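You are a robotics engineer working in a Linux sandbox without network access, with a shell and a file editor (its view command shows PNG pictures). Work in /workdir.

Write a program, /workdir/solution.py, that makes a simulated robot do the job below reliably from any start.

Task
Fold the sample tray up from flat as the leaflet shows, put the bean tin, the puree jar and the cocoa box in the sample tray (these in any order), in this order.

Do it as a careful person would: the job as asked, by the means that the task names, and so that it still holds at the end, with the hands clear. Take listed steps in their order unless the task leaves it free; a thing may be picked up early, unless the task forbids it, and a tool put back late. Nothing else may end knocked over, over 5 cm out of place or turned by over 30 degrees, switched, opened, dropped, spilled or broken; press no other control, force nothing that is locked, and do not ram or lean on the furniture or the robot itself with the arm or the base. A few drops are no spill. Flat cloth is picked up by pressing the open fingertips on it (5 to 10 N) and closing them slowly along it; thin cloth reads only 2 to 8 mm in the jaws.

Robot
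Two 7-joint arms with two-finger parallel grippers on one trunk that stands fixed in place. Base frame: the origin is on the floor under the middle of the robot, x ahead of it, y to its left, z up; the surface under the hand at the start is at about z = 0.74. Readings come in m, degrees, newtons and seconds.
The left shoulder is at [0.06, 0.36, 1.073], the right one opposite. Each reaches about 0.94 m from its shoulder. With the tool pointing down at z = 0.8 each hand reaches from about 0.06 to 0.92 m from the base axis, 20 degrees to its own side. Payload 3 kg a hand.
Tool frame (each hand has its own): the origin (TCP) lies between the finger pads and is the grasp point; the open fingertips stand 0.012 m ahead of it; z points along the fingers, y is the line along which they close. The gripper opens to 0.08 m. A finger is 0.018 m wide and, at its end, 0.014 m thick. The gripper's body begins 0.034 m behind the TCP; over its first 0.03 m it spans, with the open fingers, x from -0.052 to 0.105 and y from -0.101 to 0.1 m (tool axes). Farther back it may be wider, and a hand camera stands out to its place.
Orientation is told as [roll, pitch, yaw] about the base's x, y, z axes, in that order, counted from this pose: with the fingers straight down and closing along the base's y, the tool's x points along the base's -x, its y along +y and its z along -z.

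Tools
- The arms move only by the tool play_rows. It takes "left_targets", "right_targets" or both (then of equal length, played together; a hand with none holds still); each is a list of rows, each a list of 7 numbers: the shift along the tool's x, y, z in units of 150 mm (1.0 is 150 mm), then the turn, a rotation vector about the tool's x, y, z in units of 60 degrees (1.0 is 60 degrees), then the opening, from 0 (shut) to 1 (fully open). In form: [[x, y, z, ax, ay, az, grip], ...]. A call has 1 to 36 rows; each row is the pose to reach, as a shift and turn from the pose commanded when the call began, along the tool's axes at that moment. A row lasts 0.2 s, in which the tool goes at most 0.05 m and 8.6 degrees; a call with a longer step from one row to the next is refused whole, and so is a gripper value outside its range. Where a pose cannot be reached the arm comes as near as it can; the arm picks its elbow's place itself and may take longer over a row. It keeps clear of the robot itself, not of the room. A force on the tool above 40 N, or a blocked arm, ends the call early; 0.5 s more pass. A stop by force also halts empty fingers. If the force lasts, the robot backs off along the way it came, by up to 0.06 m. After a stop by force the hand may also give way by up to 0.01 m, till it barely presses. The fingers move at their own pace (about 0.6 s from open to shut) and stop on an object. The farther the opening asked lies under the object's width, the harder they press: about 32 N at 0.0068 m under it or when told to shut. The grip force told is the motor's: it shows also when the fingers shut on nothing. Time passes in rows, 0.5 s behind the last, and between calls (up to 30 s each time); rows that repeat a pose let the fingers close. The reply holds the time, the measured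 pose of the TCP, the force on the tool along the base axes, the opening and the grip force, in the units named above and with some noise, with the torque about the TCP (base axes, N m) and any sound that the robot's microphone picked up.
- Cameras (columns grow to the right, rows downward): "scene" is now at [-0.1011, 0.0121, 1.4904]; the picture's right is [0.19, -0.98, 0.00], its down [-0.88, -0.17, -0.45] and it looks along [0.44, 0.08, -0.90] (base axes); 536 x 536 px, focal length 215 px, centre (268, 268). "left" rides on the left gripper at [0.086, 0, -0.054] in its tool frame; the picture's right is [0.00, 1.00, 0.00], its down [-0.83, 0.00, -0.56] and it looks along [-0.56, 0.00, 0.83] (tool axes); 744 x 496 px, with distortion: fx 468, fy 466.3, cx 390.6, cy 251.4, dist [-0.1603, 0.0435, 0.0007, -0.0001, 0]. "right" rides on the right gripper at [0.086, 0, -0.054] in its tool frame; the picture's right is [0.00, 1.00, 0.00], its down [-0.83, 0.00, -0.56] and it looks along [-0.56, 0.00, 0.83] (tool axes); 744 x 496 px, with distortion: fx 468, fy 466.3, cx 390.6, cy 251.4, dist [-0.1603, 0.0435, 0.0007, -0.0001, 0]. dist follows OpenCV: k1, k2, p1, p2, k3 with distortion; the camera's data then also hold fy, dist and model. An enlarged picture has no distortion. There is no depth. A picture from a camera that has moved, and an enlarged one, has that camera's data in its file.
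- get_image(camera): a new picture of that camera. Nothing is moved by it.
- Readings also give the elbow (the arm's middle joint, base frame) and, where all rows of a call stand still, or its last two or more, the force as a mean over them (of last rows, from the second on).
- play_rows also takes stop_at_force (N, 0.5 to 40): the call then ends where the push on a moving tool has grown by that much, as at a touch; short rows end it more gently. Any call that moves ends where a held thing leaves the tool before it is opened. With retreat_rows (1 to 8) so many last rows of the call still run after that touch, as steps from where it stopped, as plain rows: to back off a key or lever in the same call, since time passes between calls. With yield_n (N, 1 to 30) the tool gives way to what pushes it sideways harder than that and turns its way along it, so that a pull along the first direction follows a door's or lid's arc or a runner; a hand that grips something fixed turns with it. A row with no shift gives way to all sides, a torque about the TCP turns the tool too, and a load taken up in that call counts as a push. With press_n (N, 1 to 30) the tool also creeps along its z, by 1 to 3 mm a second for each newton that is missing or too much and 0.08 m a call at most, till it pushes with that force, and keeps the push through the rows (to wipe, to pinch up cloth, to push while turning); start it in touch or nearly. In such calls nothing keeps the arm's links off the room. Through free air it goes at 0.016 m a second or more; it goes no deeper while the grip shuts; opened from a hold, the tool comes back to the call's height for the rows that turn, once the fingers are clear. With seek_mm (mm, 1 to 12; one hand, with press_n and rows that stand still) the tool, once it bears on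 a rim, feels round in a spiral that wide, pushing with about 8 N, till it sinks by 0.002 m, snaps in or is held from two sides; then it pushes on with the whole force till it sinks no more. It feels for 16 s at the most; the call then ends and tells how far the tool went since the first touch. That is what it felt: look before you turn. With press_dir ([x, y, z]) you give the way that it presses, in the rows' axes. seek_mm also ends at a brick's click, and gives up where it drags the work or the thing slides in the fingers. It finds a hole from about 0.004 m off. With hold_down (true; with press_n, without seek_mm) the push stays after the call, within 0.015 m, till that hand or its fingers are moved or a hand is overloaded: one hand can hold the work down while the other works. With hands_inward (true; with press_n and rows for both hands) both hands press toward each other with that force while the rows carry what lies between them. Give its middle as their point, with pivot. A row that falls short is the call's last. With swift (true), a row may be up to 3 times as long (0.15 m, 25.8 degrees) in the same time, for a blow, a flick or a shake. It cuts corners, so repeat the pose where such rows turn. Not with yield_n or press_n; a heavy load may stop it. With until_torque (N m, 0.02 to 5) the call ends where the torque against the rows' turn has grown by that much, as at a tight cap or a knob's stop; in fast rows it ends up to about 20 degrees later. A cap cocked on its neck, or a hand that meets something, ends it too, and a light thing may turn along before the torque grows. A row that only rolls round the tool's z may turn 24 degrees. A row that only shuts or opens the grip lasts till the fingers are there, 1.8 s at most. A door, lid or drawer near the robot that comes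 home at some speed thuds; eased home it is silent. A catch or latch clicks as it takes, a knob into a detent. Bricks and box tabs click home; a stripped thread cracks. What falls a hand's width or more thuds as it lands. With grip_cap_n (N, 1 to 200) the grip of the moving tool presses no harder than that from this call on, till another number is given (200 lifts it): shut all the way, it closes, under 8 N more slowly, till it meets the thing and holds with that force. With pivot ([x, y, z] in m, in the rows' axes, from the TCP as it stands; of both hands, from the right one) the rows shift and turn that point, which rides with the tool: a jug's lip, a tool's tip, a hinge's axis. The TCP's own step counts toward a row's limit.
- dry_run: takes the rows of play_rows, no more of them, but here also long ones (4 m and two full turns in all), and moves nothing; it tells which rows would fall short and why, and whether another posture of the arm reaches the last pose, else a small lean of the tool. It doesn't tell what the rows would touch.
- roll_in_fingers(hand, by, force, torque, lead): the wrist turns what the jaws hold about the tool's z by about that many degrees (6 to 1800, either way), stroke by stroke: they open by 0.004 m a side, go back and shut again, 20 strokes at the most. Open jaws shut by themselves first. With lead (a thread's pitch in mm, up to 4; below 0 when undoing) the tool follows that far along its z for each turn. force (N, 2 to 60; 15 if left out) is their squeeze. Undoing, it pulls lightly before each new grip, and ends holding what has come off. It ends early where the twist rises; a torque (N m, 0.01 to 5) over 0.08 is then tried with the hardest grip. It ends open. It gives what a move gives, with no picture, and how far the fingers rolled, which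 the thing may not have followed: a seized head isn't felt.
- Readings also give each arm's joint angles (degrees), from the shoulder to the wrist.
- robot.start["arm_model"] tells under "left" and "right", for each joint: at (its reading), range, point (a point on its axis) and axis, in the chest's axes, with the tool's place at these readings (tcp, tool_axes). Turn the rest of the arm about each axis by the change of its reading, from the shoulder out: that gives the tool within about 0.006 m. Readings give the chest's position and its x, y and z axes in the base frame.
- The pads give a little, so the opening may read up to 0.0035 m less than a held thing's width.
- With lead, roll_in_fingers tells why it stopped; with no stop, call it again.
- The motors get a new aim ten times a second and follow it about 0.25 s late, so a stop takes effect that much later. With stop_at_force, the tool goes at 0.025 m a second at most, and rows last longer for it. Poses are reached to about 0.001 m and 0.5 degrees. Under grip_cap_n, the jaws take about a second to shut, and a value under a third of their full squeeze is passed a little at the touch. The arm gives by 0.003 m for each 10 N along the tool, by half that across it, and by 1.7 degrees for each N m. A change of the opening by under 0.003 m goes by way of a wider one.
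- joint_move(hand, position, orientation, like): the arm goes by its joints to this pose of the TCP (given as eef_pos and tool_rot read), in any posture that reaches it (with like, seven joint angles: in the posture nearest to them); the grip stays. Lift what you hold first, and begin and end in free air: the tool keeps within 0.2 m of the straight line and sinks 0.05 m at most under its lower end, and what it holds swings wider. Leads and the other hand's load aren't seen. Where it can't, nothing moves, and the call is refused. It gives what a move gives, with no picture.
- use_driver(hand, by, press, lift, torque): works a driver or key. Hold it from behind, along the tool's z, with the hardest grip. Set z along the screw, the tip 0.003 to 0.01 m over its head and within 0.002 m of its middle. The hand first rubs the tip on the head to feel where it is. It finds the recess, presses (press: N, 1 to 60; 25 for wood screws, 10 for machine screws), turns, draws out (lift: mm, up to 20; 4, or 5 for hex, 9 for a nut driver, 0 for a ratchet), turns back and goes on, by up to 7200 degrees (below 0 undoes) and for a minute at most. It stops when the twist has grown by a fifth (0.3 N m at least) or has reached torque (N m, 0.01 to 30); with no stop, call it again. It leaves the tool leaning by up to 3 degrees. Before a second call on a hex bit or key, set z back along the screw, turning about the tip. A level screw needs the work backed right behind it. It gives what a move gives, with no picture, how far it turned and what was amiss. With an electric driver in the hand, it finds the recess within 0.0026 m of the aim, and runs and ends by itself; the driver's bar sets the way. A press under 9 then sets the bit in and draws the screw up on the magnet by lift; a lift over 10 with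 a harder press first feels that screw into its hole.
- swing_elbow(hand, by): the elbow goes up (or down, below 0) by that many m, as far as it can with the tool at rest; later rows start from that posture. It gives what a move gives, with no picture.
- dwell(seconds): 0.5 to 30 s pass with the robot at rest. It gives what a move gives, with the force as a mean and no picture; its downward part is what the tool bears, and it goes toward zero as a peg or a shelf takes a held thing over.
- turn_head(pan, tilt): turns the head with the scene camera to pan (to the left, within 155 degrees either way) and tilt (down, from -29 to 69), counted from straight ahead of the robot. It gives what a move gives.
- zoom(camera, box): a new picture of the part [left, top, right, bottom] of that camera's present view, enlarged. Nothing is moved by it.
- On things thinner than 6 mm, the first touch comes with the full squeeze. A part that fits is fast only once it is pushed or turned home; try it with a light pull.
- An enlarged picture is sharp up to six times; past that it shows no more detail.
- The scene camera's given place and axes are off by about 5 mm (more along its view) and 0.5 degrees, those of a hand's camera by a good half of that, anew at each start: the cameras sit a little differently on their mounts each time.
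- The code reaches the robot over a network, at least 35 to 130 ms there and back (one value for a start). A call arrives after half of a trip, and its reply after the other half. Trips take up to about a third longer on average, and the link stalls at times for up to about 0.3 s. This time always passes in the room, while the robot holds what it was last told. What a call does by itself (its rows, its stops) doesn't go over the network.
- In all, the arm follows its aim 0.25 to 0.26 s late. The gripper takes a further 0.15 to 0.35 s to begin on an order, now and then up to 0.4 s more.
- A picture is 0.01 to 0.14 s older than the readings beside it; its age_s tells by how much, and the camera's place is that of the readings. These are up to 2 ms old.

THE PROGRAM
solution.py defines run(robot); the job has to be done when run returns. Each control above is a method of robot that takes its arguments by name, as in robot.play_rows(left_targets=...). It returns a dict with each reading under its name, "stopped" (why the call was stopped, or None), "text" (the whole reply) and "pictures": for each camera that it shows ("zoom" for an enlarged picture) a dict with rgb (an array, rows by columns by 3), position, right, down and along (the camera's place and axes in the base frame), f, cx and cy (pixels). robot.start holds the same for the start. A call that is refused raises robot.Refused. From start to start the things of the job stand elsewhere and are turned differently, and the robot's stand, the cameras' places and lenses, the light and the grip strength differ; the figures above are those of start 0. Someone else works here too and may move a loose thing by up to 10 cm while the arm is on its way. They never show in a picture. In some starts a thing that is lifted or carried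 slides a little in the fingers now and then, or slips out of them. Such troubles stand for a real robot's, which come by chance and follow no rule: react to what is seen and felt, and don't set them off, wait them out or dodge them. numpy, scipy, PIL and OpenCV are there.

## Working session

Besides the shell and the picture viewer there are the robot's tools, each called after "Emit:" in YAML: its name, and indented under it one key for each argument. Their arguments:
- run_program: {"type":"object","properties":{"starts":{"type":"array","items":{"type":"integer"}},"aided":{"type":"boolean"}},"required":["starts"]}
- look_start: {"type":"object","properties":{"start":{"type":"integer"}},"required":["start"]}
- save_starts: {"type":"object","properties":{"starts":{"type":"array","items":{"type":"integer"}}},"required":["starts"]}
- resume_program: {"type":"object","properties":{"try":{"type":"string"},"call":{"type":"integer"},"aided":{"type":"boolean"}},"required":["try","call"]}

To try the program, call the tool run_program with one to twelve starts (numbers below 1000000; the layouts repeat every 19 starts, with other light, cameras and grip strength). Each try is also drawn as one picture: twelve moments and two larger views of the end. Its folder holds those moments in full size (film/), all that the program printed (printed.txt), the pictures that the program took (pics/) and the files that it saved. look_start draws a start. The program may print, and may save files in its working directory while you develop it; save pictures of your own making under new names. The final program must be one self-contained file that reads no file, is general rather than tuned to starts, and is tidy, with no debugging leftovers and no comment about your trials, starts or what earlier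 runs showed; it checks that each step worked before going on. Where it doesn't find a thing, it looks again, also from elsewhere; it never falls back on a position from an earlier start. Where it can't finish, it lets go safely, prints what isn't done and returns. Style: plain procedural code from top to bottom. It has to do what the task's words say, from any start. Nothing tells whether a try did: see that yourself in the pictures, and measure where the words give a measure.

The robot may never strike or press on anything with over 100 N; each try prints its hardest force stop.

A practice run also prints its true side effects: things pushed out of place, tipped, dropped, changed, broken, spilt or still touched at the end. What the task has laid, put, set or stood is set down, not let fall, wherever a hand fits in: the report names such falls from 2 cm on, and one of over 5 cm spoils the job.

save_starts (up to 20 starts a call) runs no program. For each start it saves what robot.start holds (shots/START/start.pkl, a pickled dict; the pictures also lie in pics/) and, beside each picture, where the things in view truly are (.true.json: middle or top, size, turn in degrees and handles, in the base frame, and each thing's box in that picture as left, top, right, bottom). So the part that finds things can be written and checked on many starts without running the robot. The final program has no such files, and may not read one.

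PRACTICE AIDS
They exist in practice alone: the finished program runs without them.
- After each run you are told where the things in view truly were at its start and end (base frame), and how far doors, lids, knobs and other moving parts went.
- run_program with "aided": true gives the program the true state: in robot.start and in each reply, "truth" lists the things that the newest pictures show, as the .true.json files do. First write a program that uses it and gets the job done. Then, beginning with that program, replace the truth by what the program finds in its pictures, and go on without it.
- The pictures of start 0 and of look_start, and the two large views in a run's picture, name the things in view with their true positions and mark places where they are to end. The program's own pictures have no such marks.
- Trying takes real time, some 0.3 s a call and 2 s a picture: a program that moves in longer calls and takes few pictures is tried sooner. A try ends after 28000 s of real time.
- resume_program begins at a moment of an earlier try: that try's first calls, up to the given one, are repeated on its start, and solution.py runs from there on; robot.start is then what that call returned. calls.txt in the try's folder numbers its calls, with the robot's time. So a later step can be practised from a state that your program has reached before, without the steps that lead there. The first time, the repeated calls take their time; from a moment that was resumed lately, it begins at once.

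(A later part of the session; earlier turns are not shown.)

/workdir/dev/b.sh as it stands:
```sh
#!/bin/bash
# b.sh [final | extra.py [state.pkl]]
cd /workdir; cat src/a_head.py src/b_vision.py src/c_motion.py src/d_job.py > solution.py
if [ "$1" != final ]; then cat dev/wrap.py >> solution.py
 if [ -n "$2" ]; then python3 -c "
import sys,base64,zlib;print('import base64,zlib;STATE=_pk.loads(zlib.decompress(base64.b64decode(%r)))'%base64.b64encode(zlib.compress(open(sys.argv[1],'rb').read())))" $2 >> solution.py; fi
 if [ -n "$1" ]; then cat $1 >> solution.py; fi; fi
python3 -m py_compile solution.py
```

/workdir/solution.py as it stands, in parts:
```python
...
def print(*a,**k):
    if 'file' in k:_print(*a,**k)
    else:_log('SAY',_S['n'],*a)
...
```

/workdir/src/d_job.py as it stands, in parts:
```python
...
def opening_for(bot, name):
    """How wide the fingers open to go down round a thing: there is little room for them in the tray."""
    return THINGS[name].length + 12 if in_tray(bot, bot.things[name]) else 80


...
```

```bash
cd /workdir; for s in 4008 4009 4100 4101 4102 4005; do r=runs/081_start$s; echo == $r; sed -n '/SAY DROP/,$p' $r/log.txt | grep -E '^(SAY|INSIDE|GRASP|DONE)' | grep -v 'on purpose' | sed 's/Trying to put the //;s/ in the tray//;s/TILT90/T/g;s/TILT89/T/g' | cut -c1-130; done
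```

```text
== runs/081_start4008
SAY DROP cocoa box -19.0 [24.6 -84.5 98.0]
INSIDE box [532 -31 2] e-1,0,-89 T
GRASP 478 box [532 -31 2] e-1,1,-89 T right yaw 2.0 gap 45.1
DONE move_thing 484 None
INSIDE box [496 10 -89] e-1,0,-90 T
INSIDE box [497 11 -90] e0,1,89 T
SAY 504 bean tin: the bean tin is not in the fingers.
INSIDE box [497 11 -89] e0,1,-90 T
GRASP 520 tin [690 468 0] e1,1 left yaw 0.0 gap 50.2
SAY DROP bean tin -4.6 [22.0 99.2 98.0]
INSIDE box [499 10 -88] e2,0,-89 T tin [515 92 1] e-1,8 T
SAY 536 bean tin: the fingers met something beside the bean tin.
INSIDE box [498 10 -90] e0,0,-90 T tin [517 92 -1] e0,7 T
SAY 548 bean tin: the fingers met something beside the bean tin.
INSIDE box [498 10 -88] e-1,0,-88 T tin [522 89 -88] e2,5 T
SAY 560 bean tin: the fingers met something beside the bean tin.
INSIDE box [498 10 -90] e-1,0,-90 T tin [522 86 4] e0,2 T
INSIDE box [499 10 -90] e0,0,-90 T tin [522 92 0] e0,8 T
GRASP 580 jar [689 -161 0] e2,0 right yaw 0.0 gap 45.3
SAY DROP puree jar 18.2 [85.3 -109.5 98.0]
INSIDE box [498 10 -90] e-1,0,-90 T tin [522 92 0] e0,8 T
GRASP 602 jar [599 -101 78] e0,1 T right yaw -12.0 gap 45.1
DONE move_thing 608 None
INSIDE box [498 10 -89] e-1,0,-89 T jar [495 -44 1] e1,1 T tin [522 92 -1] e0,8 T
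SAY 613 Not done: setting down the bean tin which fell into the tray.
== runs/081_start4009
SAY DROP cocoa box -9.5 [-16.5 -94.7 98.0]
INSIDE box [425 -70 15] e1,1,-90 T
GRASP 615 box [425 -70 15] e1,0,-89 T right yaw 105.0 gap 50.6
DONE move_thing 621 None
INSIDE box [438 -6 -1] e1,1,88 T
INSIDE box [438 -6 -1] e1,1,88 T
GRASP 639 tin [452 420 0] e1,-1 left yaw 0.0 gap 49.8
SAY DROP bean tin -11.1 [1.6 93.0 98.0]
INSIDE box [438 -6 -1] e1,1,88 T tin [438 66 3] e-1,3 T
GRASP 655 tin [438 66 3] e-1,3 T left yaw -87.0 gap 50.4
DONE move_thing 661 None
INSIDE box [438 -6 -1] e1,1,88 T tin [442 56 -1] e1,5 T
INSIDE box [438 -6 -1] e1,1,88 T tin [442 56 -1] e1,5 T
GRASP 680 jar [538 -308 0] e2,-2 right yaw 0.0 gap 45.2
SAY DROP puree jar -0.2 [17.8 -104.0 98.0]
INSIDE box [438 -6 -1] e1,0,88 T jar [453 -81 4] e1,-5 T tin [442 56 -2] e1,5 T
GRASP 695 jar [453 -81 4] e1,-4 T right yaw 94.0 gap 46.0
DONE move_thing 701 None
INSIDE box [438 -6 3] e1,1,-88 T jar [436 -57 1] e1,0 T tin [442 56 -2] e1,6 T
SAY 706 The tray is folded and all three things are in it.
== runs/081_start4100
SAY DROP cocoa box -16.5 [44.5 -87.9 98.0]
INSIDE box [636 -64 32] e1,-3,-24 T
SAY 486 cocoa box: the fingers met something beside the cocoa box.
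INSIDE box [636 -64 33] e1,-3,-23 T
SAY 496 cocoa box: the fingers met something beside the cocoa box.
INSIDE box [637 -64 32] e1,-4,-15 T
SAY 507 cocoa box: the fingers met something beside the cocoa box.
INSIDE box [637 -63 31] e1,-3,-25 T
INSIDE box [634 -61 -57] e-2,-1,67 T
GRASP 527 tin [518 298 0] e0,-3 left yaw 0.0 gap 50.1
SAY 528 bean tin: stopped in row 16 (left hand): the held thing left the tool; the commanded pose is now the measured one.
INSIDE box [637 -64 32] e1,-4,-24 T
GRASP 543 tin [679 247 -26] e-2,0 TILT180 left yaw 0.0 gap 49.5
DONE move_thing 549 None
INSIDE box [637 -63 32] e1,-3,-67 T tin [610 52 -24] e-1,-1 TILT180
INSIDE box [635 -61 -58] e-1,-1,23 T tin [610 50 -46] e-1,-3 TILT180
GRASP 568 jar [518 -310 0] e1,2 right yaw 0.0 gap 45.3
SAY DROP puree jar -2.5 [-31.8 -101.2 98.0]
INSIDE box [637 -63 32] e1,-3,-68 T tin [615 55 35] e4,2 TILT180
GRASP 589 jar [578 -138 -1] e2,-1 T right yaw 89.0 gap 45.0
DONE move_thing 595 None
INSIDE box [635 -61 -59] e-1,-1,-35 T jar [602 -3 -1] e-1,0 T tin [610 52 -31] e-1,-1 TILT180
SAY 601 Not done: setting down the cocoa box which fell into the tray.
== runs/081_start4101
SAY DROP cocoa box 15.0 [52.6 -119.1 98.0]
INSIDE
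GRASP 529 box [386 -144 -12] e1,1,-90 T right yaw 78.0 gap 50.6
DONE move_thing 535 None
INSIDE box [344 -2 -2] e1,0,88 T
INSIDE box [342 -2 1] e-1,0,-89 T
GRASP 556 tin [602 456 0] e-1,0 left yaw 0.0 gap 50.5
SAY DROP bean tin -13.6 [19.7 90.7 98.0]
INSIDE box [342 -2 2] e-1,0,-88 T tin [363 52 -1] e0,1 T
SAY 572 bean tin: the fingers met something beside the bean tin.
INSIDE box [346 -2 -3] e0,0,88 T tin [367 53 -1] e1,2 T
GRASP 584 tin [367 53 -1] e2,1 T left yaw 89.0 gap 49.9
DONE move_thing 590 None
INSIDE box [350 0 -1] e0,1,-89 T tin [347 64 -3] e0,1 T
INSIDE box [350 0 -1] e0,1,-89 T tin [347 66 -1] e0,3 T
GRASP 612 jar [441 -389 0] e2,1 right yaw 0.0 gap 45.5
SAY DROP puree jar -11.7 [10.7 -92.7 98.0]
INSIDE box [350 0 -3] e0,1,89 T jar [361 -72 -2] e0,1 T tin [347 66 -3] e0,3 T
GRASP 628 jar [361 -72 -2] e0,1 T right yaw 88.0 gap 45.0
DONE move_thing 634 None
INSIDE box [350 0 -1] e0,1,-89 T jar [348 -62 -5] e-1,-2 T tin [348 66 -3] e1,3 T
SAY 641 The tray is folded and all three things are in it.
== runs/081_start4102
SAY DROP cocoa box -13.1 [55.0 -57.8 98.0]
INSIDE box [474 -60 1] e2,1,-55 T
SAY 579 cocoa box: the fingers met something beside the cocoa box.
INSIDE box [473 -60 0] e0,1,-65 T
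SAY 589 cocoa box: the fingers met something beside the cocoa box.
INSIDE box [474 -60 -1] e1,1,-66 T
SAY 602 cocoa box: the fingers met something beside the cocoa box.
INSIDE box [474 -60 3] e1,0,-62 T
INSIDE box [474 -60 3] e1,0,-62 T
GRASP 622 tin [458 442 0] e0,4 left yaw 0.0 gap 50.1
SAY DROP bean tin 8.0 [3.9 112.3 98.0]
INSIDE box [474 -64 3] e1,0,-29 T
GRASP 643 tin [440 142 0] e-4,0 left yaw -90.0 gap 50.8
DONE move_thing 649 None
INSIDE box [474 -64 3] e1,0,83 T tin [444 54 0] e1,0
INSIDE box [474 -65 -88] e1,-1,-8 T tin [444 54 0] e1,0
GRASP 669 jar [371 -447 0] e1,-5 right yaw 0.0 gap 45.6
SAY DROP puree jar 10.6 [-18.3 -114.0 98.0]
INSIDE box [474 -65 -88] e1,-2,-14 T tin [444 54 0] e1,0
GRASP 691 jar [426 -152 5] e2,1 T right yaw 95.0 gap 46.4
DONE move_thing 697 None
INSIDE box [475 -64 -1] e2,-1,-83 T jar [440 -16 -2] e0,1 T tin [444 54 0] e1,0
SAY 702 Not done: setting down the cocoa box which fell into the tray.
== runs/081_start4005
SAY DROP cocoa box -2.2 [16.7 -101.6 98.0]
INSIDE
GRASP 486 box [613 -123 -17] e0,-5,-90 T right yaw 73.0 gap 50.6
DONE move_thing 492 None
INSIDE box [610 24 0] e3,-1,-89 T
INSIDE box [610 24 -1] e3,-1,-90 T
GRASP 510 tin [520 298 0] e1,0 left yaw 0.0 gap 50.4
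SAY DROP bean tin -12.6 [-12.4 91.6 98.0]
INSIDE box [610 24 0] e3,-1,-89 T tin [596 90 -1] e-1,1 T
SAY 525 bean tin: the fingers met something beside the bean tin.
INSIDE box [608 25 1] e2,-1,-89 T tin [593 90 0] e-1,1 T
GRASP 537 tin [593 90 0] e-1,-1 T left yaw -90.0 gap 50.3
DONE move_thing 543 None
INSIDE box [606 28 1] e2,0,-89 T tin [611 89 3] e0,3 T
INSIDE box [606 28 1] e2,0,-89 T tin [611 87 3] e0,1 T
GRASP 563 jar [522 -320 0] e2,-1 right yaw 0.0 gap 45.2
SAY DROP puree jar 18.8 [-18.9 -122.9 98.0]
INSIDE box [606 28 1] e2,0,-89 T tin [611 89 2] e0,3 T
GRASP 583 jar [584 -120 -2] e-1,1 T right yaw 88.0 gap 45.1
DONE move_thing 589 None
INSIDE box [606 28 1] e2,0,-89 T jar [612 -37 -1] e1,-1 T tin [611 88 1] e0,2 T
SAY 595 The tray is folded and all three things are in it.
```

```bash
cd /workdir; dev/b.sh final; cp solution.py dev/final_v4.py; cp -r src src_v10; wc -l solution.py; grep -n -i -E 'truth|open\(|pickle|debug|trial|_log|TODO' solution.py; awk 'length>120{print FNR}' solution.py; python3 - <<'E'
import ast,re
s=open('/workdir/solution.py').read();t=ast.parse(s)
for n in t.body:
    names=[n.name] if isinstance(n,(ast.FunctionDef,ast.ClassDef)) else [x.id for a in getattr(n,'targets',[]) for x in ast.walk(a) if isinstance(x,ast.Name)]
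    for k in names:
        if len(re.findall(r'\b%s\b'%k,s))<2:print('unused',k)
E
sed -n '/^def pack/,/^# ----/p' solution.py
```

```text
1457 solution.py
211:                trial = score(values + change)
212:                if trial > best:
213:                    values, best = values + change, trial
300:        trials = np.array(list(product(*map(angles_to_try, creases))))
301:        candidates = np.tile(values, (len(trials), 1))
302:        candidates[:, [3 + loose.index(crease) for crease in creases]] = trials
def pack(bot, name):
    """One go at standing a thing in the tray. True if it is then seen there."""
    take_stock(bot, name)
    if name in bot.packed:
        if name not in bot.dropped or bot.dropped[name] == 3:
            return True
        # It has only fallen in, so it is taken up and set down properly if the fingers can get round it in three goes.
        bot.dropped[name] += 1
        bot.things[name] = bot.packed.pop(name)
        park(bot)
    if name not in bot.things:
        bot.slipped.add(name)
        raise Trouble(f"the {name} is not found")
    hand = hand_for(bot.things[name])
    if lean_for(bot.things[name]):
        put_aside(bot, name, [bot.tray, bot.tray])
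        return False
    grasp(bot, name, hand)
    move_thing(bot, name, hand, free_place(bot, name, hand))
    take_stock(bot, name)
    return name in bot.packed and name not in bot.dropped


# ---------------------------------------------------------------- the job
```

Emit:
run_program:
  starts: [5000,5001,5002,5003,5004,5005,5006,5007,5008,5009,5010,5011]

```text
start 5000: the program ran to its end; ended at 1248 s after 636 calls; force stops 3, the hardest at 40 N; side effects: none; picture: runs/082_start5000/film.png
truly, at the start (base frame, m): sample tray middle [0.467, -0.231, 0.741], turned -80.0 degrees; bean tin middle [0.348, 0.465, 0.765], turned 31.0 degrees; sample tray inside top [0.47, -0.23, 0.742], turned -80.0 degrees; puree jar middle [0.303, -0.216, 0.764], turned -17.0 degrees; cocoa box middle [0.517, 0.074, 0.763], turned -54.0 degrees; sample tray right back ear middle [0.582, -0.345, 0.741], turned to 0.0 degrees (shut 90.0, open 0.0); sample tray back wall middle [0.56, -0.214, 0.741], turned to 0.0 degrees (shut 90.0, open 0.0); sample tray right outer wall middle [0.491, -0.363, 0.741], turned to 0.0 degrees (shut 90.0, open 0.0); sample tray right wall top middle [0.496, -0.394, 0.741], turned to 0.0 degrees (shut 90.0, open 0.0); sample tray right inner wall middle [0.502, -0.423, 0.741], turned to 0.0 degrees (shut 90.0, open 0.0); sample tray left back ear middle [0.534, -0.084, 0.741], turned to 0.0 degrees (shut 90.0, open 0.0); sample tray right front ear middle [0.399, -0.378, 0.741], turned to 0.0 degrees (shut 90.0, open 0.0); leaflet middle [0.798, 0.002, 0.873], turned -93.0 degrees; sample tray front wall middle [0.374, -0.248, 0.741], turned to 0.0 degrees (shut 90.0, open 0.0); sample tray left outer wall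 middle [0.442, -0.099, 0.741], turned to 0.0 degrees (shut 90.0, open 0.0); sample tray left inner wall middle [0.431, -0.039, 0.741], turned to 0.0 degrees (shut 90.0, open 0.0)
truly, at the end (base frame, m): sample tray middle [0.437, 0.006, 0.741], turned -90.0 degrees; bean tin middle [0.439, 0.067, 0.767], turned -58.0 degrees; sample tray inside top [0.441, 0.006, 0.742], turned -90.0 degrees; puree jar middle [0.441, -0.054, 0.766], turned 76.0 degrees; cocoa box middle [0.439, 0.008, 0.765], turned 1.0 degrees
truly, parts that move: sample tray right back ear turns from 90 (shut) to 0 (open) degrees: 0 at the start, -24.1 to 153.3 on the way, 89.6 at the end; sample tray back wall turns from 90 (shut) to 0 (open) degrees: 0 at the start, 0 to 147.8 on the way, 86.7 at the end; sample tray right outer wall turns from 90 (shut) to 0 (open) degrees: 0 at the start, 0 to 90.6 on the way, 89.5 at the end; sample tray right wall top turns from 90 (shut) to 0 (open) degrees: 0 at the start, 0 to 88.2 on the way, 86.7 at the end; sample tray right inner wall turns from 90 (shut) to 0 (open) degrees: 0 at the start, -0.1 to 135 on the way, 92.5 at the end; sample tray left back ear turns from 90 (shut) to 0 (open) degrees: 0 at the start, -24.1 to 146.4 on the way, 89.6 at the end; sample tray right front ear turns from 90 (shut) to 0 (open) degrees: 0 at the start, -27.7 to 146 on the way, 89.5 at the end; sample tray front wall turns from 90 (shut) to 0 (open) degrees: 0 at the start, 0 to 149.7 on the way, 85.7 at the end
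Moving the blank: stopped in row 4 (right hand): the force on the tool passed its limit at 40 N (the readings are from after the stop); the commanded pose is now the measured one.
Trying to lock the right end wall: stopped in row 2 (right hand): the force on the tool passed its limit at 40 N (the readings are from after the stop); the commanded pose is now the measured one.
Trying to lock the left end wall: stopped in row 2 (left hand): the force on the tool passed its limit at 40 N (the readings are from after the stop); the commanded pose is now the measured one.
Trying to put the cocoa box in the tray: the fingers met something beside the cocoa box.
The tray is folded, and all three things are in it.

start 5001: the program ran to its end; ended at 975 s after 491 calls; force stops 0; side effects: none; picture: runs/082_start5001/film.png
truly, at the start (base frame, m): sample tray middle [0.573, 0.027, 0.741], turned 134.0 degrees; bean tin middle [0.477, 0.397, 0.765], turned -74.0 degrees; sample tray inside top [0.57, 0.024, 0.742], turned 134.0 degrees; puree jar middle [0.669, -0.321, 0.764], turned 1.0 degrees; cocoa box middle [0.602, -0.24, 0.763], turned -51.0 degrees; sample tray right front ear middle [0.547, 0.187, 0.741], turned to 0.0 degrees (shut 90.0, open 0.0); sample tray right inner wall middle [0.436, 0.167, 0.741], turned to 0.0 degrees (shut 90.0, open 0.0); sample tray right wall top middle [0.457, 0.145, 0.741], turned to 0.0 degrees (shut 90.0, open 0.0); sample tray left back ear middle [0.598, -0.133, 0.741], turned to 0.0 degrees (shut 90.0, open 0.0); sample tray right outer wall middle [0.479, 0.123, 0.741], turned to 0.0 degrees (shut 90.0, open 0.0); sample tray front wall middle [0.64, 0.093, 0.741], turned to 0.0 degrees (shut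 90.0, open 0.0); sample tray left inner wall middle [0.709, -0.114, 0.741], turned to 0.0 degrees (shut 90.0, open 0.0); sample tray left wall top middle [0.688, -0.092, 0.741], turned to 0.0 degrees (shut 90.0, open 0.0); sample tray left outer wall middle [0.666, -0.07, 0.741], turned to 0.0 degrees (shut 90.0, open 0.0); sample tray right back ear middle [0.413, 0.057, 0.741], turned to 0.0 degrees (shut 90.0, open 0.0); sample tray back wall middle [0.505, -0.039, 0.741], turned to 0.0 degrees (shut 90.0, open 0.0)
truly, at the end (base frame, m): sample tray middle [0.565, 0.0, 0.741], turned 92.0 degrees; bean tin middle [0.563, 0.06, 0.767], turned -162.0 degrees; sample tray inside top [0.561, 0.0, 0.742], turned 92.0 degrees; puree jar middle [0.57, -0.057, 0.766], turned 98.0 degrees; cocoa box middle [0.565, 0.001, 0.765], turned 2.0 degrees
truly, parts that move: sample tray right front ear turns from 90 (shut) to 0 (open) degrees: 0 at the start, -20.2 to 146.7 on the way, 89.5 at the end; sample tray right inner wall turns from 90 (shut) to 0 (open) degrees: 0 at the start, 0 to 133.6 on the way, 92 at the end; sample tray right wall top turns from 90 (shut) to 0 (open) degrees: 0 at the start, 0 to 88.5 on the way, 87.3 at the end; sample tray left back ear turns from 90 (shut) to 0 (open) degrees: 0 at the start, -25.8 to 146.2 on the way, 89.6 at the end; sample tray right outer wall turns from 90 (shut) to 0 (open) degrees: 0 at the start, -0.1 to 90.6 on the way, 89.5 at the end; sample tray front wall turns from 90 (shut) to 0 (open) degrees: 0 at the start, 0 to 146.4 on the way, 85.1 at the end; sample tray left inner wall turns from 90 (shut) to 0 (open) degrees: 0 at the start, 0 to 136.5 on the way, 91.7 at the end; sample tray left wall top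 turns from 90 (shut) to 0 (open) degrees: 0 at the start, 0 to 89.1 on the way, 87.6 at the end
Trying to put the cocoa box in the tray: the cocoa box is not in the fingers.
The tray is folded, and all three things are in it.

start 5002: the program ran to its end; ended at 1151 s after 576 calls; force stops 1, the hardest at 40 N; side effects: none; picture: runs/082_start5002/film.png
truly, at the start (base frame, m): sample tray middle [0.461, -0.065, 0.741], turned 125.0 degrees; bean tin middle [0.463, 0.294, 0.765], turned -154.0 degrees; sample tray inside top [0.458, -0.067, 0.742], turned 125.0 degrees; puree jar middle [0.378, -0.362, 0.764], turned 64.0 degrees; cocoa box middle [0.49, -0.28, 0.763], turned -54.0 degrees; sample tray left back ear middle [0.462, -0.227, 0.741], turned to 0.0 degrees (shut 90.0, open 0.0); sample tray left inner wall middle [0.574, -0.225, 0.741], turned to 0.0 degrees (shut 90.0, open 0.0); sample tray left wall top middle [0.556, -0.2, 0.741], turned to 0.0 degrees (shut 90.0, open 0.0); sample tray left outer wall middle [0.539, -0.175, 0.741], turned to 0.0 degrees (shut 90.0, open 0.0); sample tray back wall middle [0.384, -0.119, 0.741], turned to 0.0 degrees (shut 90.0, open 0.0); sample tray right front ear middle [0.461, 0.097, 0.741], turned to 0.0 degrees (shut 90.0, open 0.0); sample tray left front ear middle [0.614, -0.12, 0.741], turned to 0.0 degrees (shut 90.0, open 0.0); sample tray front wall middle [0.539, -0.011, 0.741], turned to 0.0 degrees (shut 90.0, open 0.0); sample tray right outer wall middle [0.384, 0.045, 0.741], turned to 0.0 degrees (shut 90.0, open 0.0); sample tray right inner wall middle [0.349, 0.095, 0.741], turned to 0.0 degrees (shut 90.0, open 0.0); sample tray right back ear middle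 [0.309, -0.01, 0.741], turned to 0.0 degrees (shut 90.0, open 0.0)
truly, at the end (base frame, m): sample tray middle [0.469, -0.002, 0.741], turned 93.0 degrees; bean tin middle [0.465, 0.062, 0.767], turned 116.0 degrees; sample tray inside top [0.465, -0.002, 0.742], turned 93.0 degrees; puree jar middle [0.471, -0.059, 0.766], turned 157.0 degrees; cocoa box middle [0.468, -0.003, 0.765], turned 4.0 degrees
truly, parts that move: sample tray left back ear turns from 90 (shut) to 0 (open) degrees: 0 at the start, -27.7 to 150 on the way, 89.6 at the end; sample tray left inner wall turns from 90 (shut) to 0 (open) degrees: 0 at the start, 0 to 138.2 on the way, 92.6 at the end; sample tray left wall top turns from 90 (shut) to 0 (open) degrees: 0 at the start, 0 to 88.2 on the way, 86.6 at the end; sample tray left outer wall turns from 90 (shut) to 0 (open) degrees: 0 at the start, 0 to 90.5 on the way, 89.5 at the end; sample tray back wall turns from 90 (shut) to 0 (open) degrees: 0 at the start, 0 to 149.7 on the way, 88 at the end; sample tray right front ear turns from 90 (shut) to 0 (open) degrees: 0 at the start, -23.8 to 144.8 on the way, 89.5 at the end; sample tray left front ear turns from 90 (shut) to 0 (open) degrees: 0 at the start, -23.8 to 147.2 on the way, 89.5 at the end; sample tray front wall turns from 90 (shut) to 0 (open) degrees: 0 at the start, 0 to 147.7 on the way, 86.1 at the end
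Standing the bean tin aside: the fingers met something beside the bean tin.
Moving the blank: stopped in row 9 (right hand): the force on the tool passed its limit at 40 N (the readings are from after the stop); the commanded pose is now the measured one.
Trying to lock the left end wall: stopped in row 4 (left hand): the held thing left the tool; the commanded pose is now the measured one.
The tray is folded, and all three things are in it.

start 5003: the program ran to its end; ended at 1150 s after 601 calls; force stops 4, the hardest at 40 N; side effects: none; picture: runs/082_start5003/film.png
truly, at the start (base frame, m): sample tray middle [0.439, 0.051, 0.741], turned -125.0 degrees; bean tin middle [0.406, 0.418, 0.765], turned 130.0 degrees; sample tray inside top [0.443, 0.049, 0.742], turned -125.0 degrees; puree jar middle [0.317, -0.173, 0.764], turned 150.0 degrees; cocoa box middle [0.573, -0.136, 0.763], turned 43.0 degrees; sample tray left inner wall middle [0.552, 0.211, 0.741], turned to 0.0 degrees (shut 90.0, open 0.0); sample tray left wall top middle [0.535, 0.186, 0.741], turned to 0.0 degrees (shut 90.0, open 0.0); sample tray left outer wall middle [0.517, 0.161, 0.741], turned to 0.0 degrees (shut 90.0, open 0.0); sample tray left front ear middle [0.44, 0.214, 0.741], turned to 0.0 degrees (shut 90.0, open 0.0); leaflet middle [0.802, -0.025, 0.873], turned -94.0 degrees; sample tray left back ear middle [0.592, 0.106, 0.741], turned to 0.0 degrees (shut 90.0, open 0.0); sample tray back wall middle [0.517, -0.003, 0.741], turned to 0.0 degrees (shut 90.0, open 0.0); sample tray right back ear middle [0.439, -0.111, 0.741], turned to 0.0 degrees (shut 90.0, open 0.0); sample tray front wall middle [0.362, 0.106, 0.741], turned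 to 0.0 degrees (shut 90.0, open 0.0); sample tray right outer wall middle [0.362, -0.058, 0.741], turned to 0.0 degrees (shut 90.0, open 0.0); espresso cup middle [0.86, 0.41, 0.768], turned -10.0 degrees
truly, at the end (base frame, m): sample tray middle [0.44, 0.0, 0.741], turned -90.0 degrees; bean tin middle [0.443, 0.062, 0.767], turned 40.0 degrees; sample tray inside top [0.444, 0.0, 0.742], turned -90.0 degrees; puree jar middle [0.436, -0.057, 0.766], turned -120.0 degrees; cocoa box middle [0.443, 0.0, 0.765], turned 0.0 degrees
truly, parts that move: sample tray left inner wall turns from 90 (shut) to 0 (open) degrees: 0 at the start, -0.1 to 136.7 on the way, 92.1 at the end; sample tray left wall top turns from 90 (shut) to 0 (open) degrees: 0 at the start, 0 to 88.5 on the way, 87.2 at the end; sample tray left outer wall turns from 90 (shut) to 0 (open) degrees: 0 at the start, 0 to 90.6 on the way, 89.5 at the end; sample tray left front ear turns from 90 (shut) to 0 (open) degrees: 0 at the start, -26 to 149.7 on the way, 89.6 at the end; sample tray left back ear turns from 90 (shut) to 0 (open) degrees: 0 at the start, -26.2 to 146.7 on the way, 89.6 at the end; sample tray back wall turns from 90 (shut) to 0 (open) degrees: 0 at the start, 0 to 148.5 on the way, 87.6 at the end; sample tray right back ear turns from 90 (shut) to 0 (open) degrees: 0 at the start, -26.2 to 150 on the way, 89.6 at the end; sample tray front wall turns from 90 (shut) to 0 (open) degrees: 0 at the start, 0 to 148.4 on the way, 86.5 at the end
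Trying to lock the right end wall: stopped in row 3 (right hand): the force on the tool passed its limit at 40 N (the readings are from after the stop); the commanded pose is now the measured one.
Trying to lock the right end wall: stopped in row 3 (right hand): the force on the tool passed its limit at 40 N (the readings are from after the stop); the commanded pose is now the measured one.
Trying to lock the left end wall: stopped in row 3 (left hand): the force on the tool passed its limit at 40 N (the readings are from after the stop); the commanded pose is now the measured one.
Trying to lock the left end wall: stopped in row 3 (left hand): the force on the tool passed its limit at 40 N (the readings are from after the stop); the commanded pose is now the measured one.
The tray is folded, and all three things are in it.

start 5004: the program ran to its end; ended at 1171 s after 628 calls; force stops 2, the hardest at 40 N; side effects: none; picture: runs/082_start5004/film.png
truly, at the start (base frame, m): sample tray middle [0.495, 0.129, 0.741], turned -93.0 degrees; bean tin middle [0.367, 0.384, 0.765], turned -105.0 degrees; sample tray inside top [0.499, 0.129, 0.742], turned -93.0 degrees; puree jar middle [0.53, -0.154, 0.764], turned 101.0 degrees; cocoa box middle [0.377, -0.363, 0.763], turned 157.0 degrees; sample tray left wall top middle [0.504, 0.294, 0.741], turned to 0.0 degrees (shut 90.0, open 0.0); sample tray left outer wall middle [0.502, 0.263, 0.741], turned to 0.0 degrees (shut 90.0, open 0.0); sample tray left inner wall middle [0.506, 0.324, 0.741], turned to 0.0 degrees (shut 90.0, open 0.0); sample tray left back ear middle [0.595, 0.256, 0.741], turned to 0.0 degrees (shut 90.0, open 0.0); sample tray left front ear middle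 [0.41, 0.267, 0.741], turned to 0.0 degrees (shut 90.0, open 0.0); sample tray back wall middle [0.589, 0.124, 0.741], turned to 0.0 degrees (shut 90.0, open 0.0); sample tray front wall middle [0.4, 0.134, 0.741], turned to 0.0 degrees (shut 90.0, open 0.0); sample tray right inner wall middle [0.483, -0.066, 0.741], turned to 0.0 degrees (shut 90.0, open 0.0); sample tray right wall top middle [0.485, -0.036, 0.741], turned to 0.0 degrees (shut 90.0, open 0.0); sample tray right back ear middle [0.58, -0.009, 0.741], turned to 0.0 degrees (shut 90.0, open 0.0); sample tray right outer wall middle [0.487, -0.005, 0.741], turned to 0.0 degrees (shut 90.0, open 0.0)
truly, at the end (base frame, m): sample tray middle [0.4, -0.003, 0.741], turned -90.0 degrees; bean tin middle [0.402, 0.056, 0.767], turned 166.0 degrees; sample tray inside top [0.404, -0.003, 0.742], turned -90.0 degrees; puree jar middle [0.403, -0.063, 0.766], turned -170.0 degrees; cocoa box middle [0.402, -0.004, 0.765], turned -180.0 degrees
truly, parts that move: sample tray left wall top turns from 90 (shut) to 0 (open) degrees: 0 at the start, 0 to 88.2 on the way, 87 at the end; sample tray left outer wall turns from 90 (shut) to 0 (open) degrees: 0 at the start, -0.1 to 90.6 on the way, 89.5 at the end; sample tray left inner wall turns from 90 (shut) to 0 (open) degrees: 0 at the start, 0 to 137.6 on the way, 92.3 at the end; sample tray left back ear turns from 90 (shut) to 0 (open) degrees: 0 at the start, -23 to 146.9 on the way, 89.6 at the end; sample tray left front ear turns from 90 (shut) to 0 (open) degrees: 0 at the start, -24.6 to 144.9 on the way, 89.6 at the end; sample tray back wall turns from 90 (shut) to 0 (open) degrees: 0 at the start, 0 to 147.4 on the way, 87.1 at the end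; sample tray front wall turns from 90 (shut) to 0 (open) degrees: 0 at the start, 0 to 147.9 on the way, 86.4 at the end; sample tray right inner wall turns from 90 (shut) to 0 (open) degrees: 0 at the start, 0 to 137.9 on the way, 91.7 at the end
Moving the blank: stopped in row 8 (left hand): the force on the tool passed its limit at 40 N (the readings are from after the stop); the commanded pose is now the measured one.
Trying to raise the near long wall: stopped in row 3 (right hand): the force on the tool passed its limit at 40 N (the readings are from after the stop); the commanded pose is now the measured one.
The tray is folded, and all three things are in it.

start 5005: the program ran to its end; ended at 1000 s after 493 calls; force stops 1, the hardest at 40 N; side effects: none; picture: runs/082_start5005/film.png
truly, at the start (base frame, m): sample tray middle [0.431, -0.073, 0.741], turned 55.0 degrees; bean tin middle [0.496, 0.321, 0.765], turned 160.0 degrees; sample tray inside top [0.428, -0.071, 0.742], turned 55.0 degrees; puree jar middle [0.588, -0.433, 0.764], turned -2.0 degrees; cocoa box middle [0.441, -0.465, 0.763], turned -84.0 degrees; sample tray right front ear middle [0.583, -0.017, 0.741], turned to 0.0 degrees (shut 90.0, open 0.0); sample tray right wall top middle [0.525, 0.063, 0.741], turned to 0.0 degrees (shut 90.0, open 0.0); sample tray right inner wall middle [0.542, 0.088, 0.741], turned to 0.0 degrees (shut 90.0, open 0.0); sample tray right outer wall middle [0.507, 0.037, 0.741], turned to 0.0 degrees (shut 90.0, open 0.0); sample tray left front ear middle [0.432, -0.236, 0.741], turned to 0.0 degrees (shut 90.0, open 0.0); sample tray left inner wall middle [0.32, -0.235, 0.741], turned to 0.0 degrees (shut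 90.0, open 0.0); sample tray left wall top middle [0.337, -0.21, 0.741], turned to 0.0 degrees (shut 90.0, open 0.0); sample tray right back ear middle [0.43, 0.089, 0.741], turned to 0.0 degrees (shut 90.0, open 0.0); sample tray left outer wall middle [0.355, -0.184, 0.741], turned to 0.0 degrees (shut 90.0, open 0.0); sample tray front wall middle [0.509, -0.127, 0.741], turned to 0.0 degrees (shut 90.0, open 0.0); leaflet middle [0.782, -0.159, 0.873], turned -99.0 degrees
truly, at the end (base frame, m): sample tray middle [0.424, 0.0, 0.741], turned 90.0 degrees; bean tin middle [0.423, 0.056, 0.767], turned 80.0 degrees; sample tray inside top [0.42, 0.0, 0.742], turned 90.0 degrees; puree jar middle [0.425, -0.063, 0.766], turned 28.0 degrees; cocoa box middle [0.426, 0.0, 0.765], turned 0.0 degrees
truly, parts that move: sample tray right front ear turns from 90 (shut) to 0 (open) degrees: 0 at the start, -24.7 to 145.1 on the way, 89.6 at the end; sample tray right wall top turns from 90 (shut) to 0 (open) degrees: 0 at the start, -0.2 to 89.1 on the way, 87.9 at the end; sample tray right inner wall turns from 90 (shut) to 0 (open) degrees: 0 at the start, 0 to 135.7 on the way, 91.4 at the end; sample tray right outer wall turns from 90 (shut) to 0 (open) degrees: 0 at the start, -0.1 to 90.6 on the way, 89.5 at the end; sample tray left front ear turns from 90 (shut) to 0 (open) degrees: 0 at the start, -24.7 to 146.4 on the way, 89.6 at the end; sample tray left inner wall turns from 90 (shut) to 0 (open) degrees: 0 at the start, 0 to 138.3 on the way, 91.9 at the end; sample tray left wall top turns from 90 (shut) to 0 (open) degrees: 0 at the start, 0 to 88.9 on the way, 87.4 at the end; sample tray right back ear turns from 90 (shut) to 0 (open) degrees: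 0 at the start, -19.9 to 147 on the way, 89.6 at the end
Moving the blank: stopped in row 7 (right hand): the force on the tool passed its limit at 40 N (the readings are from after the stop); the commanded pose is now the measured one.
Trying to put the bean tin in the tray: the bean tin is not in the fingers.
The tray is folded, and all three things are in it.

start 5006: the program ran to its end; ended at 1057 s after 559 calls; force stops 6, the hardest at 40 N; side effects: none; picture: runs/082_start5006/film.png
truly, at the start (base frame, m): sample tray middle [0.358, -0.079, 0.741], turned 87.0 degrees; bean tin middle [0.414, 0.308, 0.765], turned -17.0 degrees; sample tray inside top [0.354, -0.078, 0.742], turned 87.0 degrees; puree jar middle [0.555, -0.297, 0.764], turned -79.0 degrees; cocoa box middle [0.579, -0.381, 0.763], turned 123.0 degrees; sample tray right outer wall middle [0.365, 0.056, 0.741], turned to 0.0 degrees (shut 90.0, open 0.0); sample tray right wall top middle [0.366, 0.087, 0.741], turned to 0.0 degrees (shut 90.0, open 0.0); sample tray right front ear middle [0.457, 0.05, 0.741], turned to 0.0 degrees (shut 90.0, open 0.0); sample tray right inner wall middle [0.367, 0.117, 0.741], turned to 0.0 degrees (shut 90.0, open 0.0); sample tray left inner wall middle [0.35, -0.274, 0.741], turned to 0.0 degrees (shut 90.0, open 0.0); sample tray right back ear middle [0.272, 0.058, 0.741], turned to 0.0 degrees (shut 90.0, open 0.0); sample tray left front ear middle [0.445, -0.216, 0.741], turned to 0.0 degrees (shut 90.0, open 0.0); sample tray front wall middle [0.453, -0.083, 0.741], turned to 0.0 degrees (shut 90.0, open 0.0); sample tray left wall top middle [0.351, -0.244, 0.741], turned to 0.0 degrees (shut 90.0, open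 0.0); sample tray left outer wall middle [0.352, -0.213, 0.741], turned to 0.0 degrees (shut 90.0, open 0.0); sample tray back wall middle [0.264, -0.074, 0.741], turned to -0.0 degrees (shut 90.0, open 0.0)
truly, at the end (base frame, m): sample tray middle [0.426, 0.001, 0.741], turned 90.0 degrees; bean tin middle [0.431, 0.061, 0.767], turned -107.0 degrees; sample tray inside top [0.422, 0.002, 0.742], turned 90.0 degrees; puree jar middle [0.423, -0.056, 0.766], turned -23.0 degrees; cocoa box middle [0.426, 0.001, 0.765], turned 179.0 degrees
truly, parts that move: sample tray right outer wall turns from 90 (shut) to 0 (open) degrees: 0 at the start, -0.1 to 90.5 on the way, 89.5 at the end; sample tray right wall top turns from 90 (shut) to 0 (open) degrees: 0 at the start, 0 to 88.3 on the way, 87.1 at the end; sample tray right front ear turns from 90 (shut) to 0 (open) degrees: 0 at the start, -18.6 to 145.9 on the way, 89.5 at the end; sample tray right inner wall turns from 90 (shut) to 0 (open) degrees: 0 at the start, 0 to 135.9 on the way, 92.2 at the end; sample tray left inner wall turns from 90 (shut) to 0 (open) degrees: 0 at the start, -0.1 to 136.3 on the way, 91.3 at the end; sample tray right back ear turns from 90 (shut) to 0 (open) degrees: 0 at the start, -22.6 to 145.6 on the way, 89.5 at the end; sample tray left front ear turns from 90 (shut) to 0 (open) degrees: 0 at the start, -18.6 to 146.8 on the way, 89.5 at the end; sample tray front wall turns from 90 (shut) to 0 (open) degrees: 0 at the start, 0 to 145.9 on the way, 85.3 at the end
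Moving the blank: stopped in row 11 (right hand): the force on the tool passed its limit at 40 N (the readings are from after the stop); the commanded pose is now the measured one.
Moving the blank: stopped in row 4 (right hand): the force on the tool passed its limit at 40 N (the readings are from after the stop); the commanded pose is now the measured one.
Moving the blank: stopped in row 8 (right hand): the force on the tool passed its limit at 40 N (the readings are from after the stop); the commanded pose is now the measured one.
Moving the blank: stopped in row 7 (right hand): the force on the tool passed its limit at 40 N (the readings are from after the stop); the commanded pose is now the measured one.
The tray is folded, and all three things are in it.

start 5007: the program ran to its end; ended at 1005 s after 507 calls; force stops 0; side effects: none; picture: runs/082_start5007/film.png
truly, at the start (base frame, m): sample tray middle [0.526, 0.138, 0.741], turned -111.0 degrees; bean tin middle [0.362, 0.355, 0.765], turned 42.0 degrees; sample tray inside top [0.53, 0.136, 0.742], turned -111.0 degrees; puree jar middle [0.489, -0.357, 0.764], turned 104.0 degrees; cocoa box middle [0.527, -0.197, 0.763], turned 127.0 degrees; sample tray left front ear middle [0.486, 0.295, 0.741], turned to 0.0 degrees (shut 90.0, open 0.0); sample tray left outer wall middle [0.574, 0.263, 0.741], turned to 0.0 degrees (shut 90.0, open 0.0); sample tray left wall top middle [0.584, 0.292, 0.741], turned to 0.0 degrees (shut 90.0, open 0.0); sample tray left inner wall middle [0.595, 0.321, 0.741], turned to 0.0 degrees (shut 90.0, open 0.0); sample tray front wall middle [0.438, 0.171, 0.741], turned to 0.0 degrees (shut 90.0, open 0.0); sample tray left back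 ear middle [0.66, 0.229, 0.741], turned to 0.0 degrees (shut 90.0, open 0.0); sample tray right back ear middle [0.566, -0.02, 0.741], turned to 0.0 degrees (shut 90.0, open 0.0); sample tray back wall middle [0.615, 0.104, 0.741], turned to 0.0 degrees (shut 90.0, open 0.0); sample tray right inner wall middle [0.457, -0.045, 0.741], turned to 0.0 degrees (shut 90.0, open 0.0); sample tray right wall top middle [0.468, -0.017, 0.741], turned to 0.0 degrees (shut 90.0, open 0.0); sample tray right front ear middle [0.392, 0.046, 0.741], turned to 0.0 degrees (shut 90.0, open 0.0)
truly, at the end (base frame, m): sample tray middle [0.435, -0.002, 0.741], turned -90.0 degrees; bean tin middle [0.44, 0.057, 0.767], turned -49.0 degrees; sample tray inside top [0.439, -0.002, 0.742], turned -90.0 degrees; puree jar middle [0.434, -0.061, 0.766], turned -167.0 degrees; cocoa box middle [0.436, -0.002, 0.765], turned 179.0 degrees
truly, parts that move: sample tray left front ear turns from 90 (shut) to 0 (open) degrees: 0 at the start, -22 to 149 on the way, 89.6 at the end; sample tray left outer wall turns from 90 (shut) to 0 (open) degrees: 0 at the start, 0 to 90.6 on the way, 89.5 at the end; sample tray left wall top turns from 90 (shut) to 0 (open) degrees: 0 at the start, 0 to 89.3 on the way, 88 at the end; sample tray left inner wall turns from 90 (shut) to 0 (open) degrees: 0 at the start, -0.1 to 136.3 on the way, 91.2 at the end; sample tray front wall turns from 90 (shut) to 0 (open) degrees: 0 at the start, 0 to 147 on the way, 87.3 at the end; sample tray left back ear turns from 90 (shut) to 0 (open) degrees: 0 at the start, -24.4 to 147.1 on the way, 89.6 at the end; sample tray right back ear turns from 90 (shut) to 0 (open) degrees: 0 at the start, -24.4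 to 149.5 on the way, 89.6 at the end; sample tray back wall turns from 90 (shut) to 0 (open) degrees: 0 at the start, 0 to 147.8 on the way, 87.5 at the end
The tray is folded, and all three things are in it.

start 5008: the program ran to its end; ended at 1075 s after 547 calls; force stops 1, the hardest at 40 N; side effects: none; picture: runs/082_start5008/film.png
truly, at the start (base frame, m): sample tray middle [0.428, -0.052, 0.741], turned -68.0 degrees; bean tin middle [0.382, 0.252, 0.765], turned 163.0 degrees; sample tray inside top [0.432, -0.051, 0.742], turned -68.0 degrees; puree jar middle [0.579, -0.343, 0.764], turned -89.0 degrees; cocoa box middle [0.406, -0.348, 0.763], turned -90.0 degrees; sample tray left back ear middle [0.463, 0.106, 0.741], turned to 0.0 degrees (shut 90.0, open 0.0); sample tray back wall middle [0.516, -0.016, 0.741], turned to 0.0 degrees (shut 90.0, open 0.0); sample tray left outer wall middle [0.377, 0.072, 0.741], turned to 0.0 degrees (shut 90.0, open 0.0); sample tray left wall top middle [0.365, 0.101, 0.741], turned to 0.0 degrees (shut 90.0, open 0.0); sample tray left inner wall middle [0.353, 0.129, 0.741], turned to 0.0 degrees (shut 90.0, open 0.0); sample tray right inner wall middle [0.503, -0.233, 0.741], turned to 0.0 degrees (shut 90.0, open 0.0); espresso cup middle [0.81, 0.21, 0.768], turned -10.0 degrees; leaflet middle [0.731, -0.114, 0.873], turned -86.0 degrees; sample tray right wall top middle [0.491, -0.205, 0.741], turned to 0.0 degrees (shut 90.0, open 0.0); sample tray right outer wall middle [0.48, -0.176, 0.741], turned to 0.0 degrees (shut 90.0, open 0.0); sample tray right front ear middle [0.393, -0.21, 0.741], turned to 0.0 degrees (shut 90.0, open 0.0)
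truly, at the end (base frame, m): sample tray middle [0.403, -0.002, 0.741], turned -90.0 degrees; bean tin middle [0.405, 0.058, 0.767], turned 73.0 degrees; sample tray inside top [0.407, -0.002, 0.742], turned -90.0 degrees; puree jar middle [0.4, -0.059, 0.766], turned -45.0 degrees; cocoa box middle [0.402, -0.001, 0.765], turned 0.0 degrees
truly, parts that move: sample tray left back ear turns from 90 (shut) to 0 (open) degrees: 0 at the start, -24.9 to 149 on the way, 89.6 at the end; sample tray back wall turns from 90 (shut) to 0 (open) degrees: 0 at the start, 0 to 148 on the way, 86.8 at the end; sample tray left outer wall turns from 90 (shut) to 0 (open) degrees: 0 at the start, -0.1 to 90.6 on the way, 89.5 at the end; sample tray left wall top turns from 90 (shut) to 0 (open) degrees: 0 at the start, 0 to 88.7 on the way, 87.5 at the end; sample tray left inner wall turns from 90 (shut) to 0 (open) degrees: 0 at the start, 0 to 135.5 on the way, 91.8 at the end; sample tray right inner wall turns from 90 (shut) to 0 (open) degrees: 0 at the start, 0 to 137.5 on the way, 92.6 at the end; sample tray right wall top turns from 90 (shut) to 0 (open) degrees: 0 at the start, 0 to 88.1 on the way, 86.6 at the end; sample tray right outer wall turns from 90 (shut) to 0 (open) degrees: 0 at the start, 0 to 90.6 on the way, 89.5 at the end
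Trying to lock the left end wall: stopped in row 2 (left hand): the force on the tool passed its limit at 40 N (the readings are from after the stop); the commanded pose is now the measured one.
The tray is folded, and all three things are in it.

start 5009: the program ran to its end; ended at 1055 s after 543 calls; force stops 0; side effects: none; picture: runs/082_start5009/film.png
truly, at the start (base frame, m): sample tray middle [0.377, 0.101, 0.741], turned -115.0 degrees; bean tin middle [0.361, 0.552, 0.765], turned -158.0 degrees; sample tray inside top [0.381, 0.099, 0.742], turned -115.0 degrees; puree jar middle [0.581, -0.111, 0.764], turned 69.0 degrees; cocoa box middle [0.552, -0.237, 0.763], turned 139.0 degrees; sample tray left inner wall middle [0.46, 0.278, 0.741], turned to 0.0 degrees (shut 90.0, open 0.0); leaflet middle [0.755, 0.02, 0.873], turned -92.0 degrees; sample tray left wall top middle [0.447, 0.251, 0.741], turned to 0.0 degrees (shut 90.0, open 0.0); espresso cup middle [0.81, 0.41, 0.768], turned -10.0 degrees; sample tray left outer wall middle [0.434, 0.223, 0.741], turned to 0.0 degrees (shut 90.0, open 0.0); sample tray left back ear middle [0.518, 0.182, 0.741], turned to 0.0 degrees (shut 90.0, open 0.0); sample tray left front ear middle [0.349, 0.261, 0.741], turned to 0.0 degrees (shut 90.0, open 0.0); sample tray right back ear middle [0.405, -0.059, 0.741], turned to 0.0 degrees (shut 90.0, open 0.0); sample tray back wall middle [0.463, 0.061, 0.741], turned to 0.0 degrees (shut 90.0, open 0.0); sample tray right wall top middle [0.307, -0.049, 0.741], turned to 0.0 degrees (shut 90.0, open 0.0); sample tray right outer wall middle [0.32, -0.021, 0.741], turned to 0.0 degrees (shut 90.0, open 0.0)
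truly, at the end (base frame, m): sample tray middle [0.417, -0.002, 0.741], turned -89.0 degrees; bean tin middle [0.414, 0.057, 0.767], turned 115.0 degrees; sample tray inside top [0.421, -0.002, 0.742], turned -89.0 degrees; puree jar middle [0.419, -0.061, 0.766], turned 160.0 degrees; cocoa box middle [0.418, -0.001, 0.765], turned -179.0 degrees
truly, parts that move: sample tray left inner wall turns from 90 (shut) to 0 (open) degrees: 0 at the start, 0 to 138 on the way, 92.3 at the end; sample tray left wall top turns from 90 (shut) to 0 (open) degrees: 0 at the start, 0 to 88.3 on the way, 87 at the end; sample tray left outer wall turns from 90 (shut) to 0 (open) degrees: 0 at the start, 0 to 90.6 on the way, 89.5 at the end; sample tray left back ear turns from 90 (shut) to 0 (open) degrees: 0 at the start, -27.7 to 150.2 on the way, 89.6 at the end; sample tray left front ear turns from 90 (shut) to 0 (open) degrees: 0 at the start, -21.3 to 148.5 on the way, 89.6 at the end; sample tray right back ear turns from 90 (shut) to 0 (open) degrees: 0 at the start, -27.7 to 146.2 on the way, 89.6 at the end; sample tray back wall turns from 90 (shut) to 0 (open) degrees: 0 at the start, 0 to 149.3 on the way, 87.3 at the end; sample tray right wall top turns from 90 (shut) to 0 (open) degrees: 0 at the start, -0.3 to 88.5 on the way, 87 at the end
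Trying to put the bean tin in the tray: stopped in row 11 (left hand): the held thing left the tool; the commanded pose is now the measured one.
Trying to put the bean tin in the tray: the fingers met something beside the bean tin.
The tray is folded, and all three things are in it.

start 5010: the program ran to its end; ended at 1058 s after 526 calls; force stops 0; side effects: none; picture: runs/082_start5010/film.png
truly, at the start (base frame, m): sample tray middle [0.695, 0.114, 0.741], turned -122.0 degrees; bean tin middle [0.614, 0.408, 0.765], turned 163.0 degrees; sample tray inside top [0.699, 0.112, 0.742], turned -122.0 degrees; puree jar middle [0.714, -0.269, 0.764], turned 4.0 degrees; cocoa box middle [0.623, -0.42, 0.763], turned 169.0 degrees; sample tray left front ear middle [0.687, 0.276, 0.741], turned to 0.0 degrees (shut 90.0, open 0.0); sample tray front wall middle [0.615, 0.164, 0.741], turned to 0.0 degrees (shut 90.0, open 0.0); sample tray left outer wall middle [0.766, 0.228, 0.741], turned to 0.0 degrees (shut 90.0, open 0.0); sample tray left wall top middle [0.783, 0.254, 0.741], turned to 0.0 degrees (shut 90.0, open 0.0); sample tray left inner wall middle [0.799, 0.28, 0.741], turned to 0.0 degrees (shut 90.0, open 0.0); sample tray right inner wall middle [0.591, -0.052, 0.741], turned to 0.0 degrees (shut 90.0, open 0.0); sample tray right front ear middle [0.546, 0.05, 0.741], turned to 0.0 degrees (shut 90.0, open 0.0); sample tray right wall top middle [0.607, -0.027, 0.741], turned to 0.0 degrees (shut 90.0, open 0.0); sample tray right back ear middle [0.704, -0.048, 0.741], turned to 0.0 degrees (shut 90.0, open 0.0); sample tray right outer wall middle [0.624, 0.0, 0.741], turned to 0.0 degrees (shut 90.0, open 0.0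); sample tray left back ear middle [0.844, 0.177, 0.741], turned to 0.0 degrees (shut 90.0, open 0.0)
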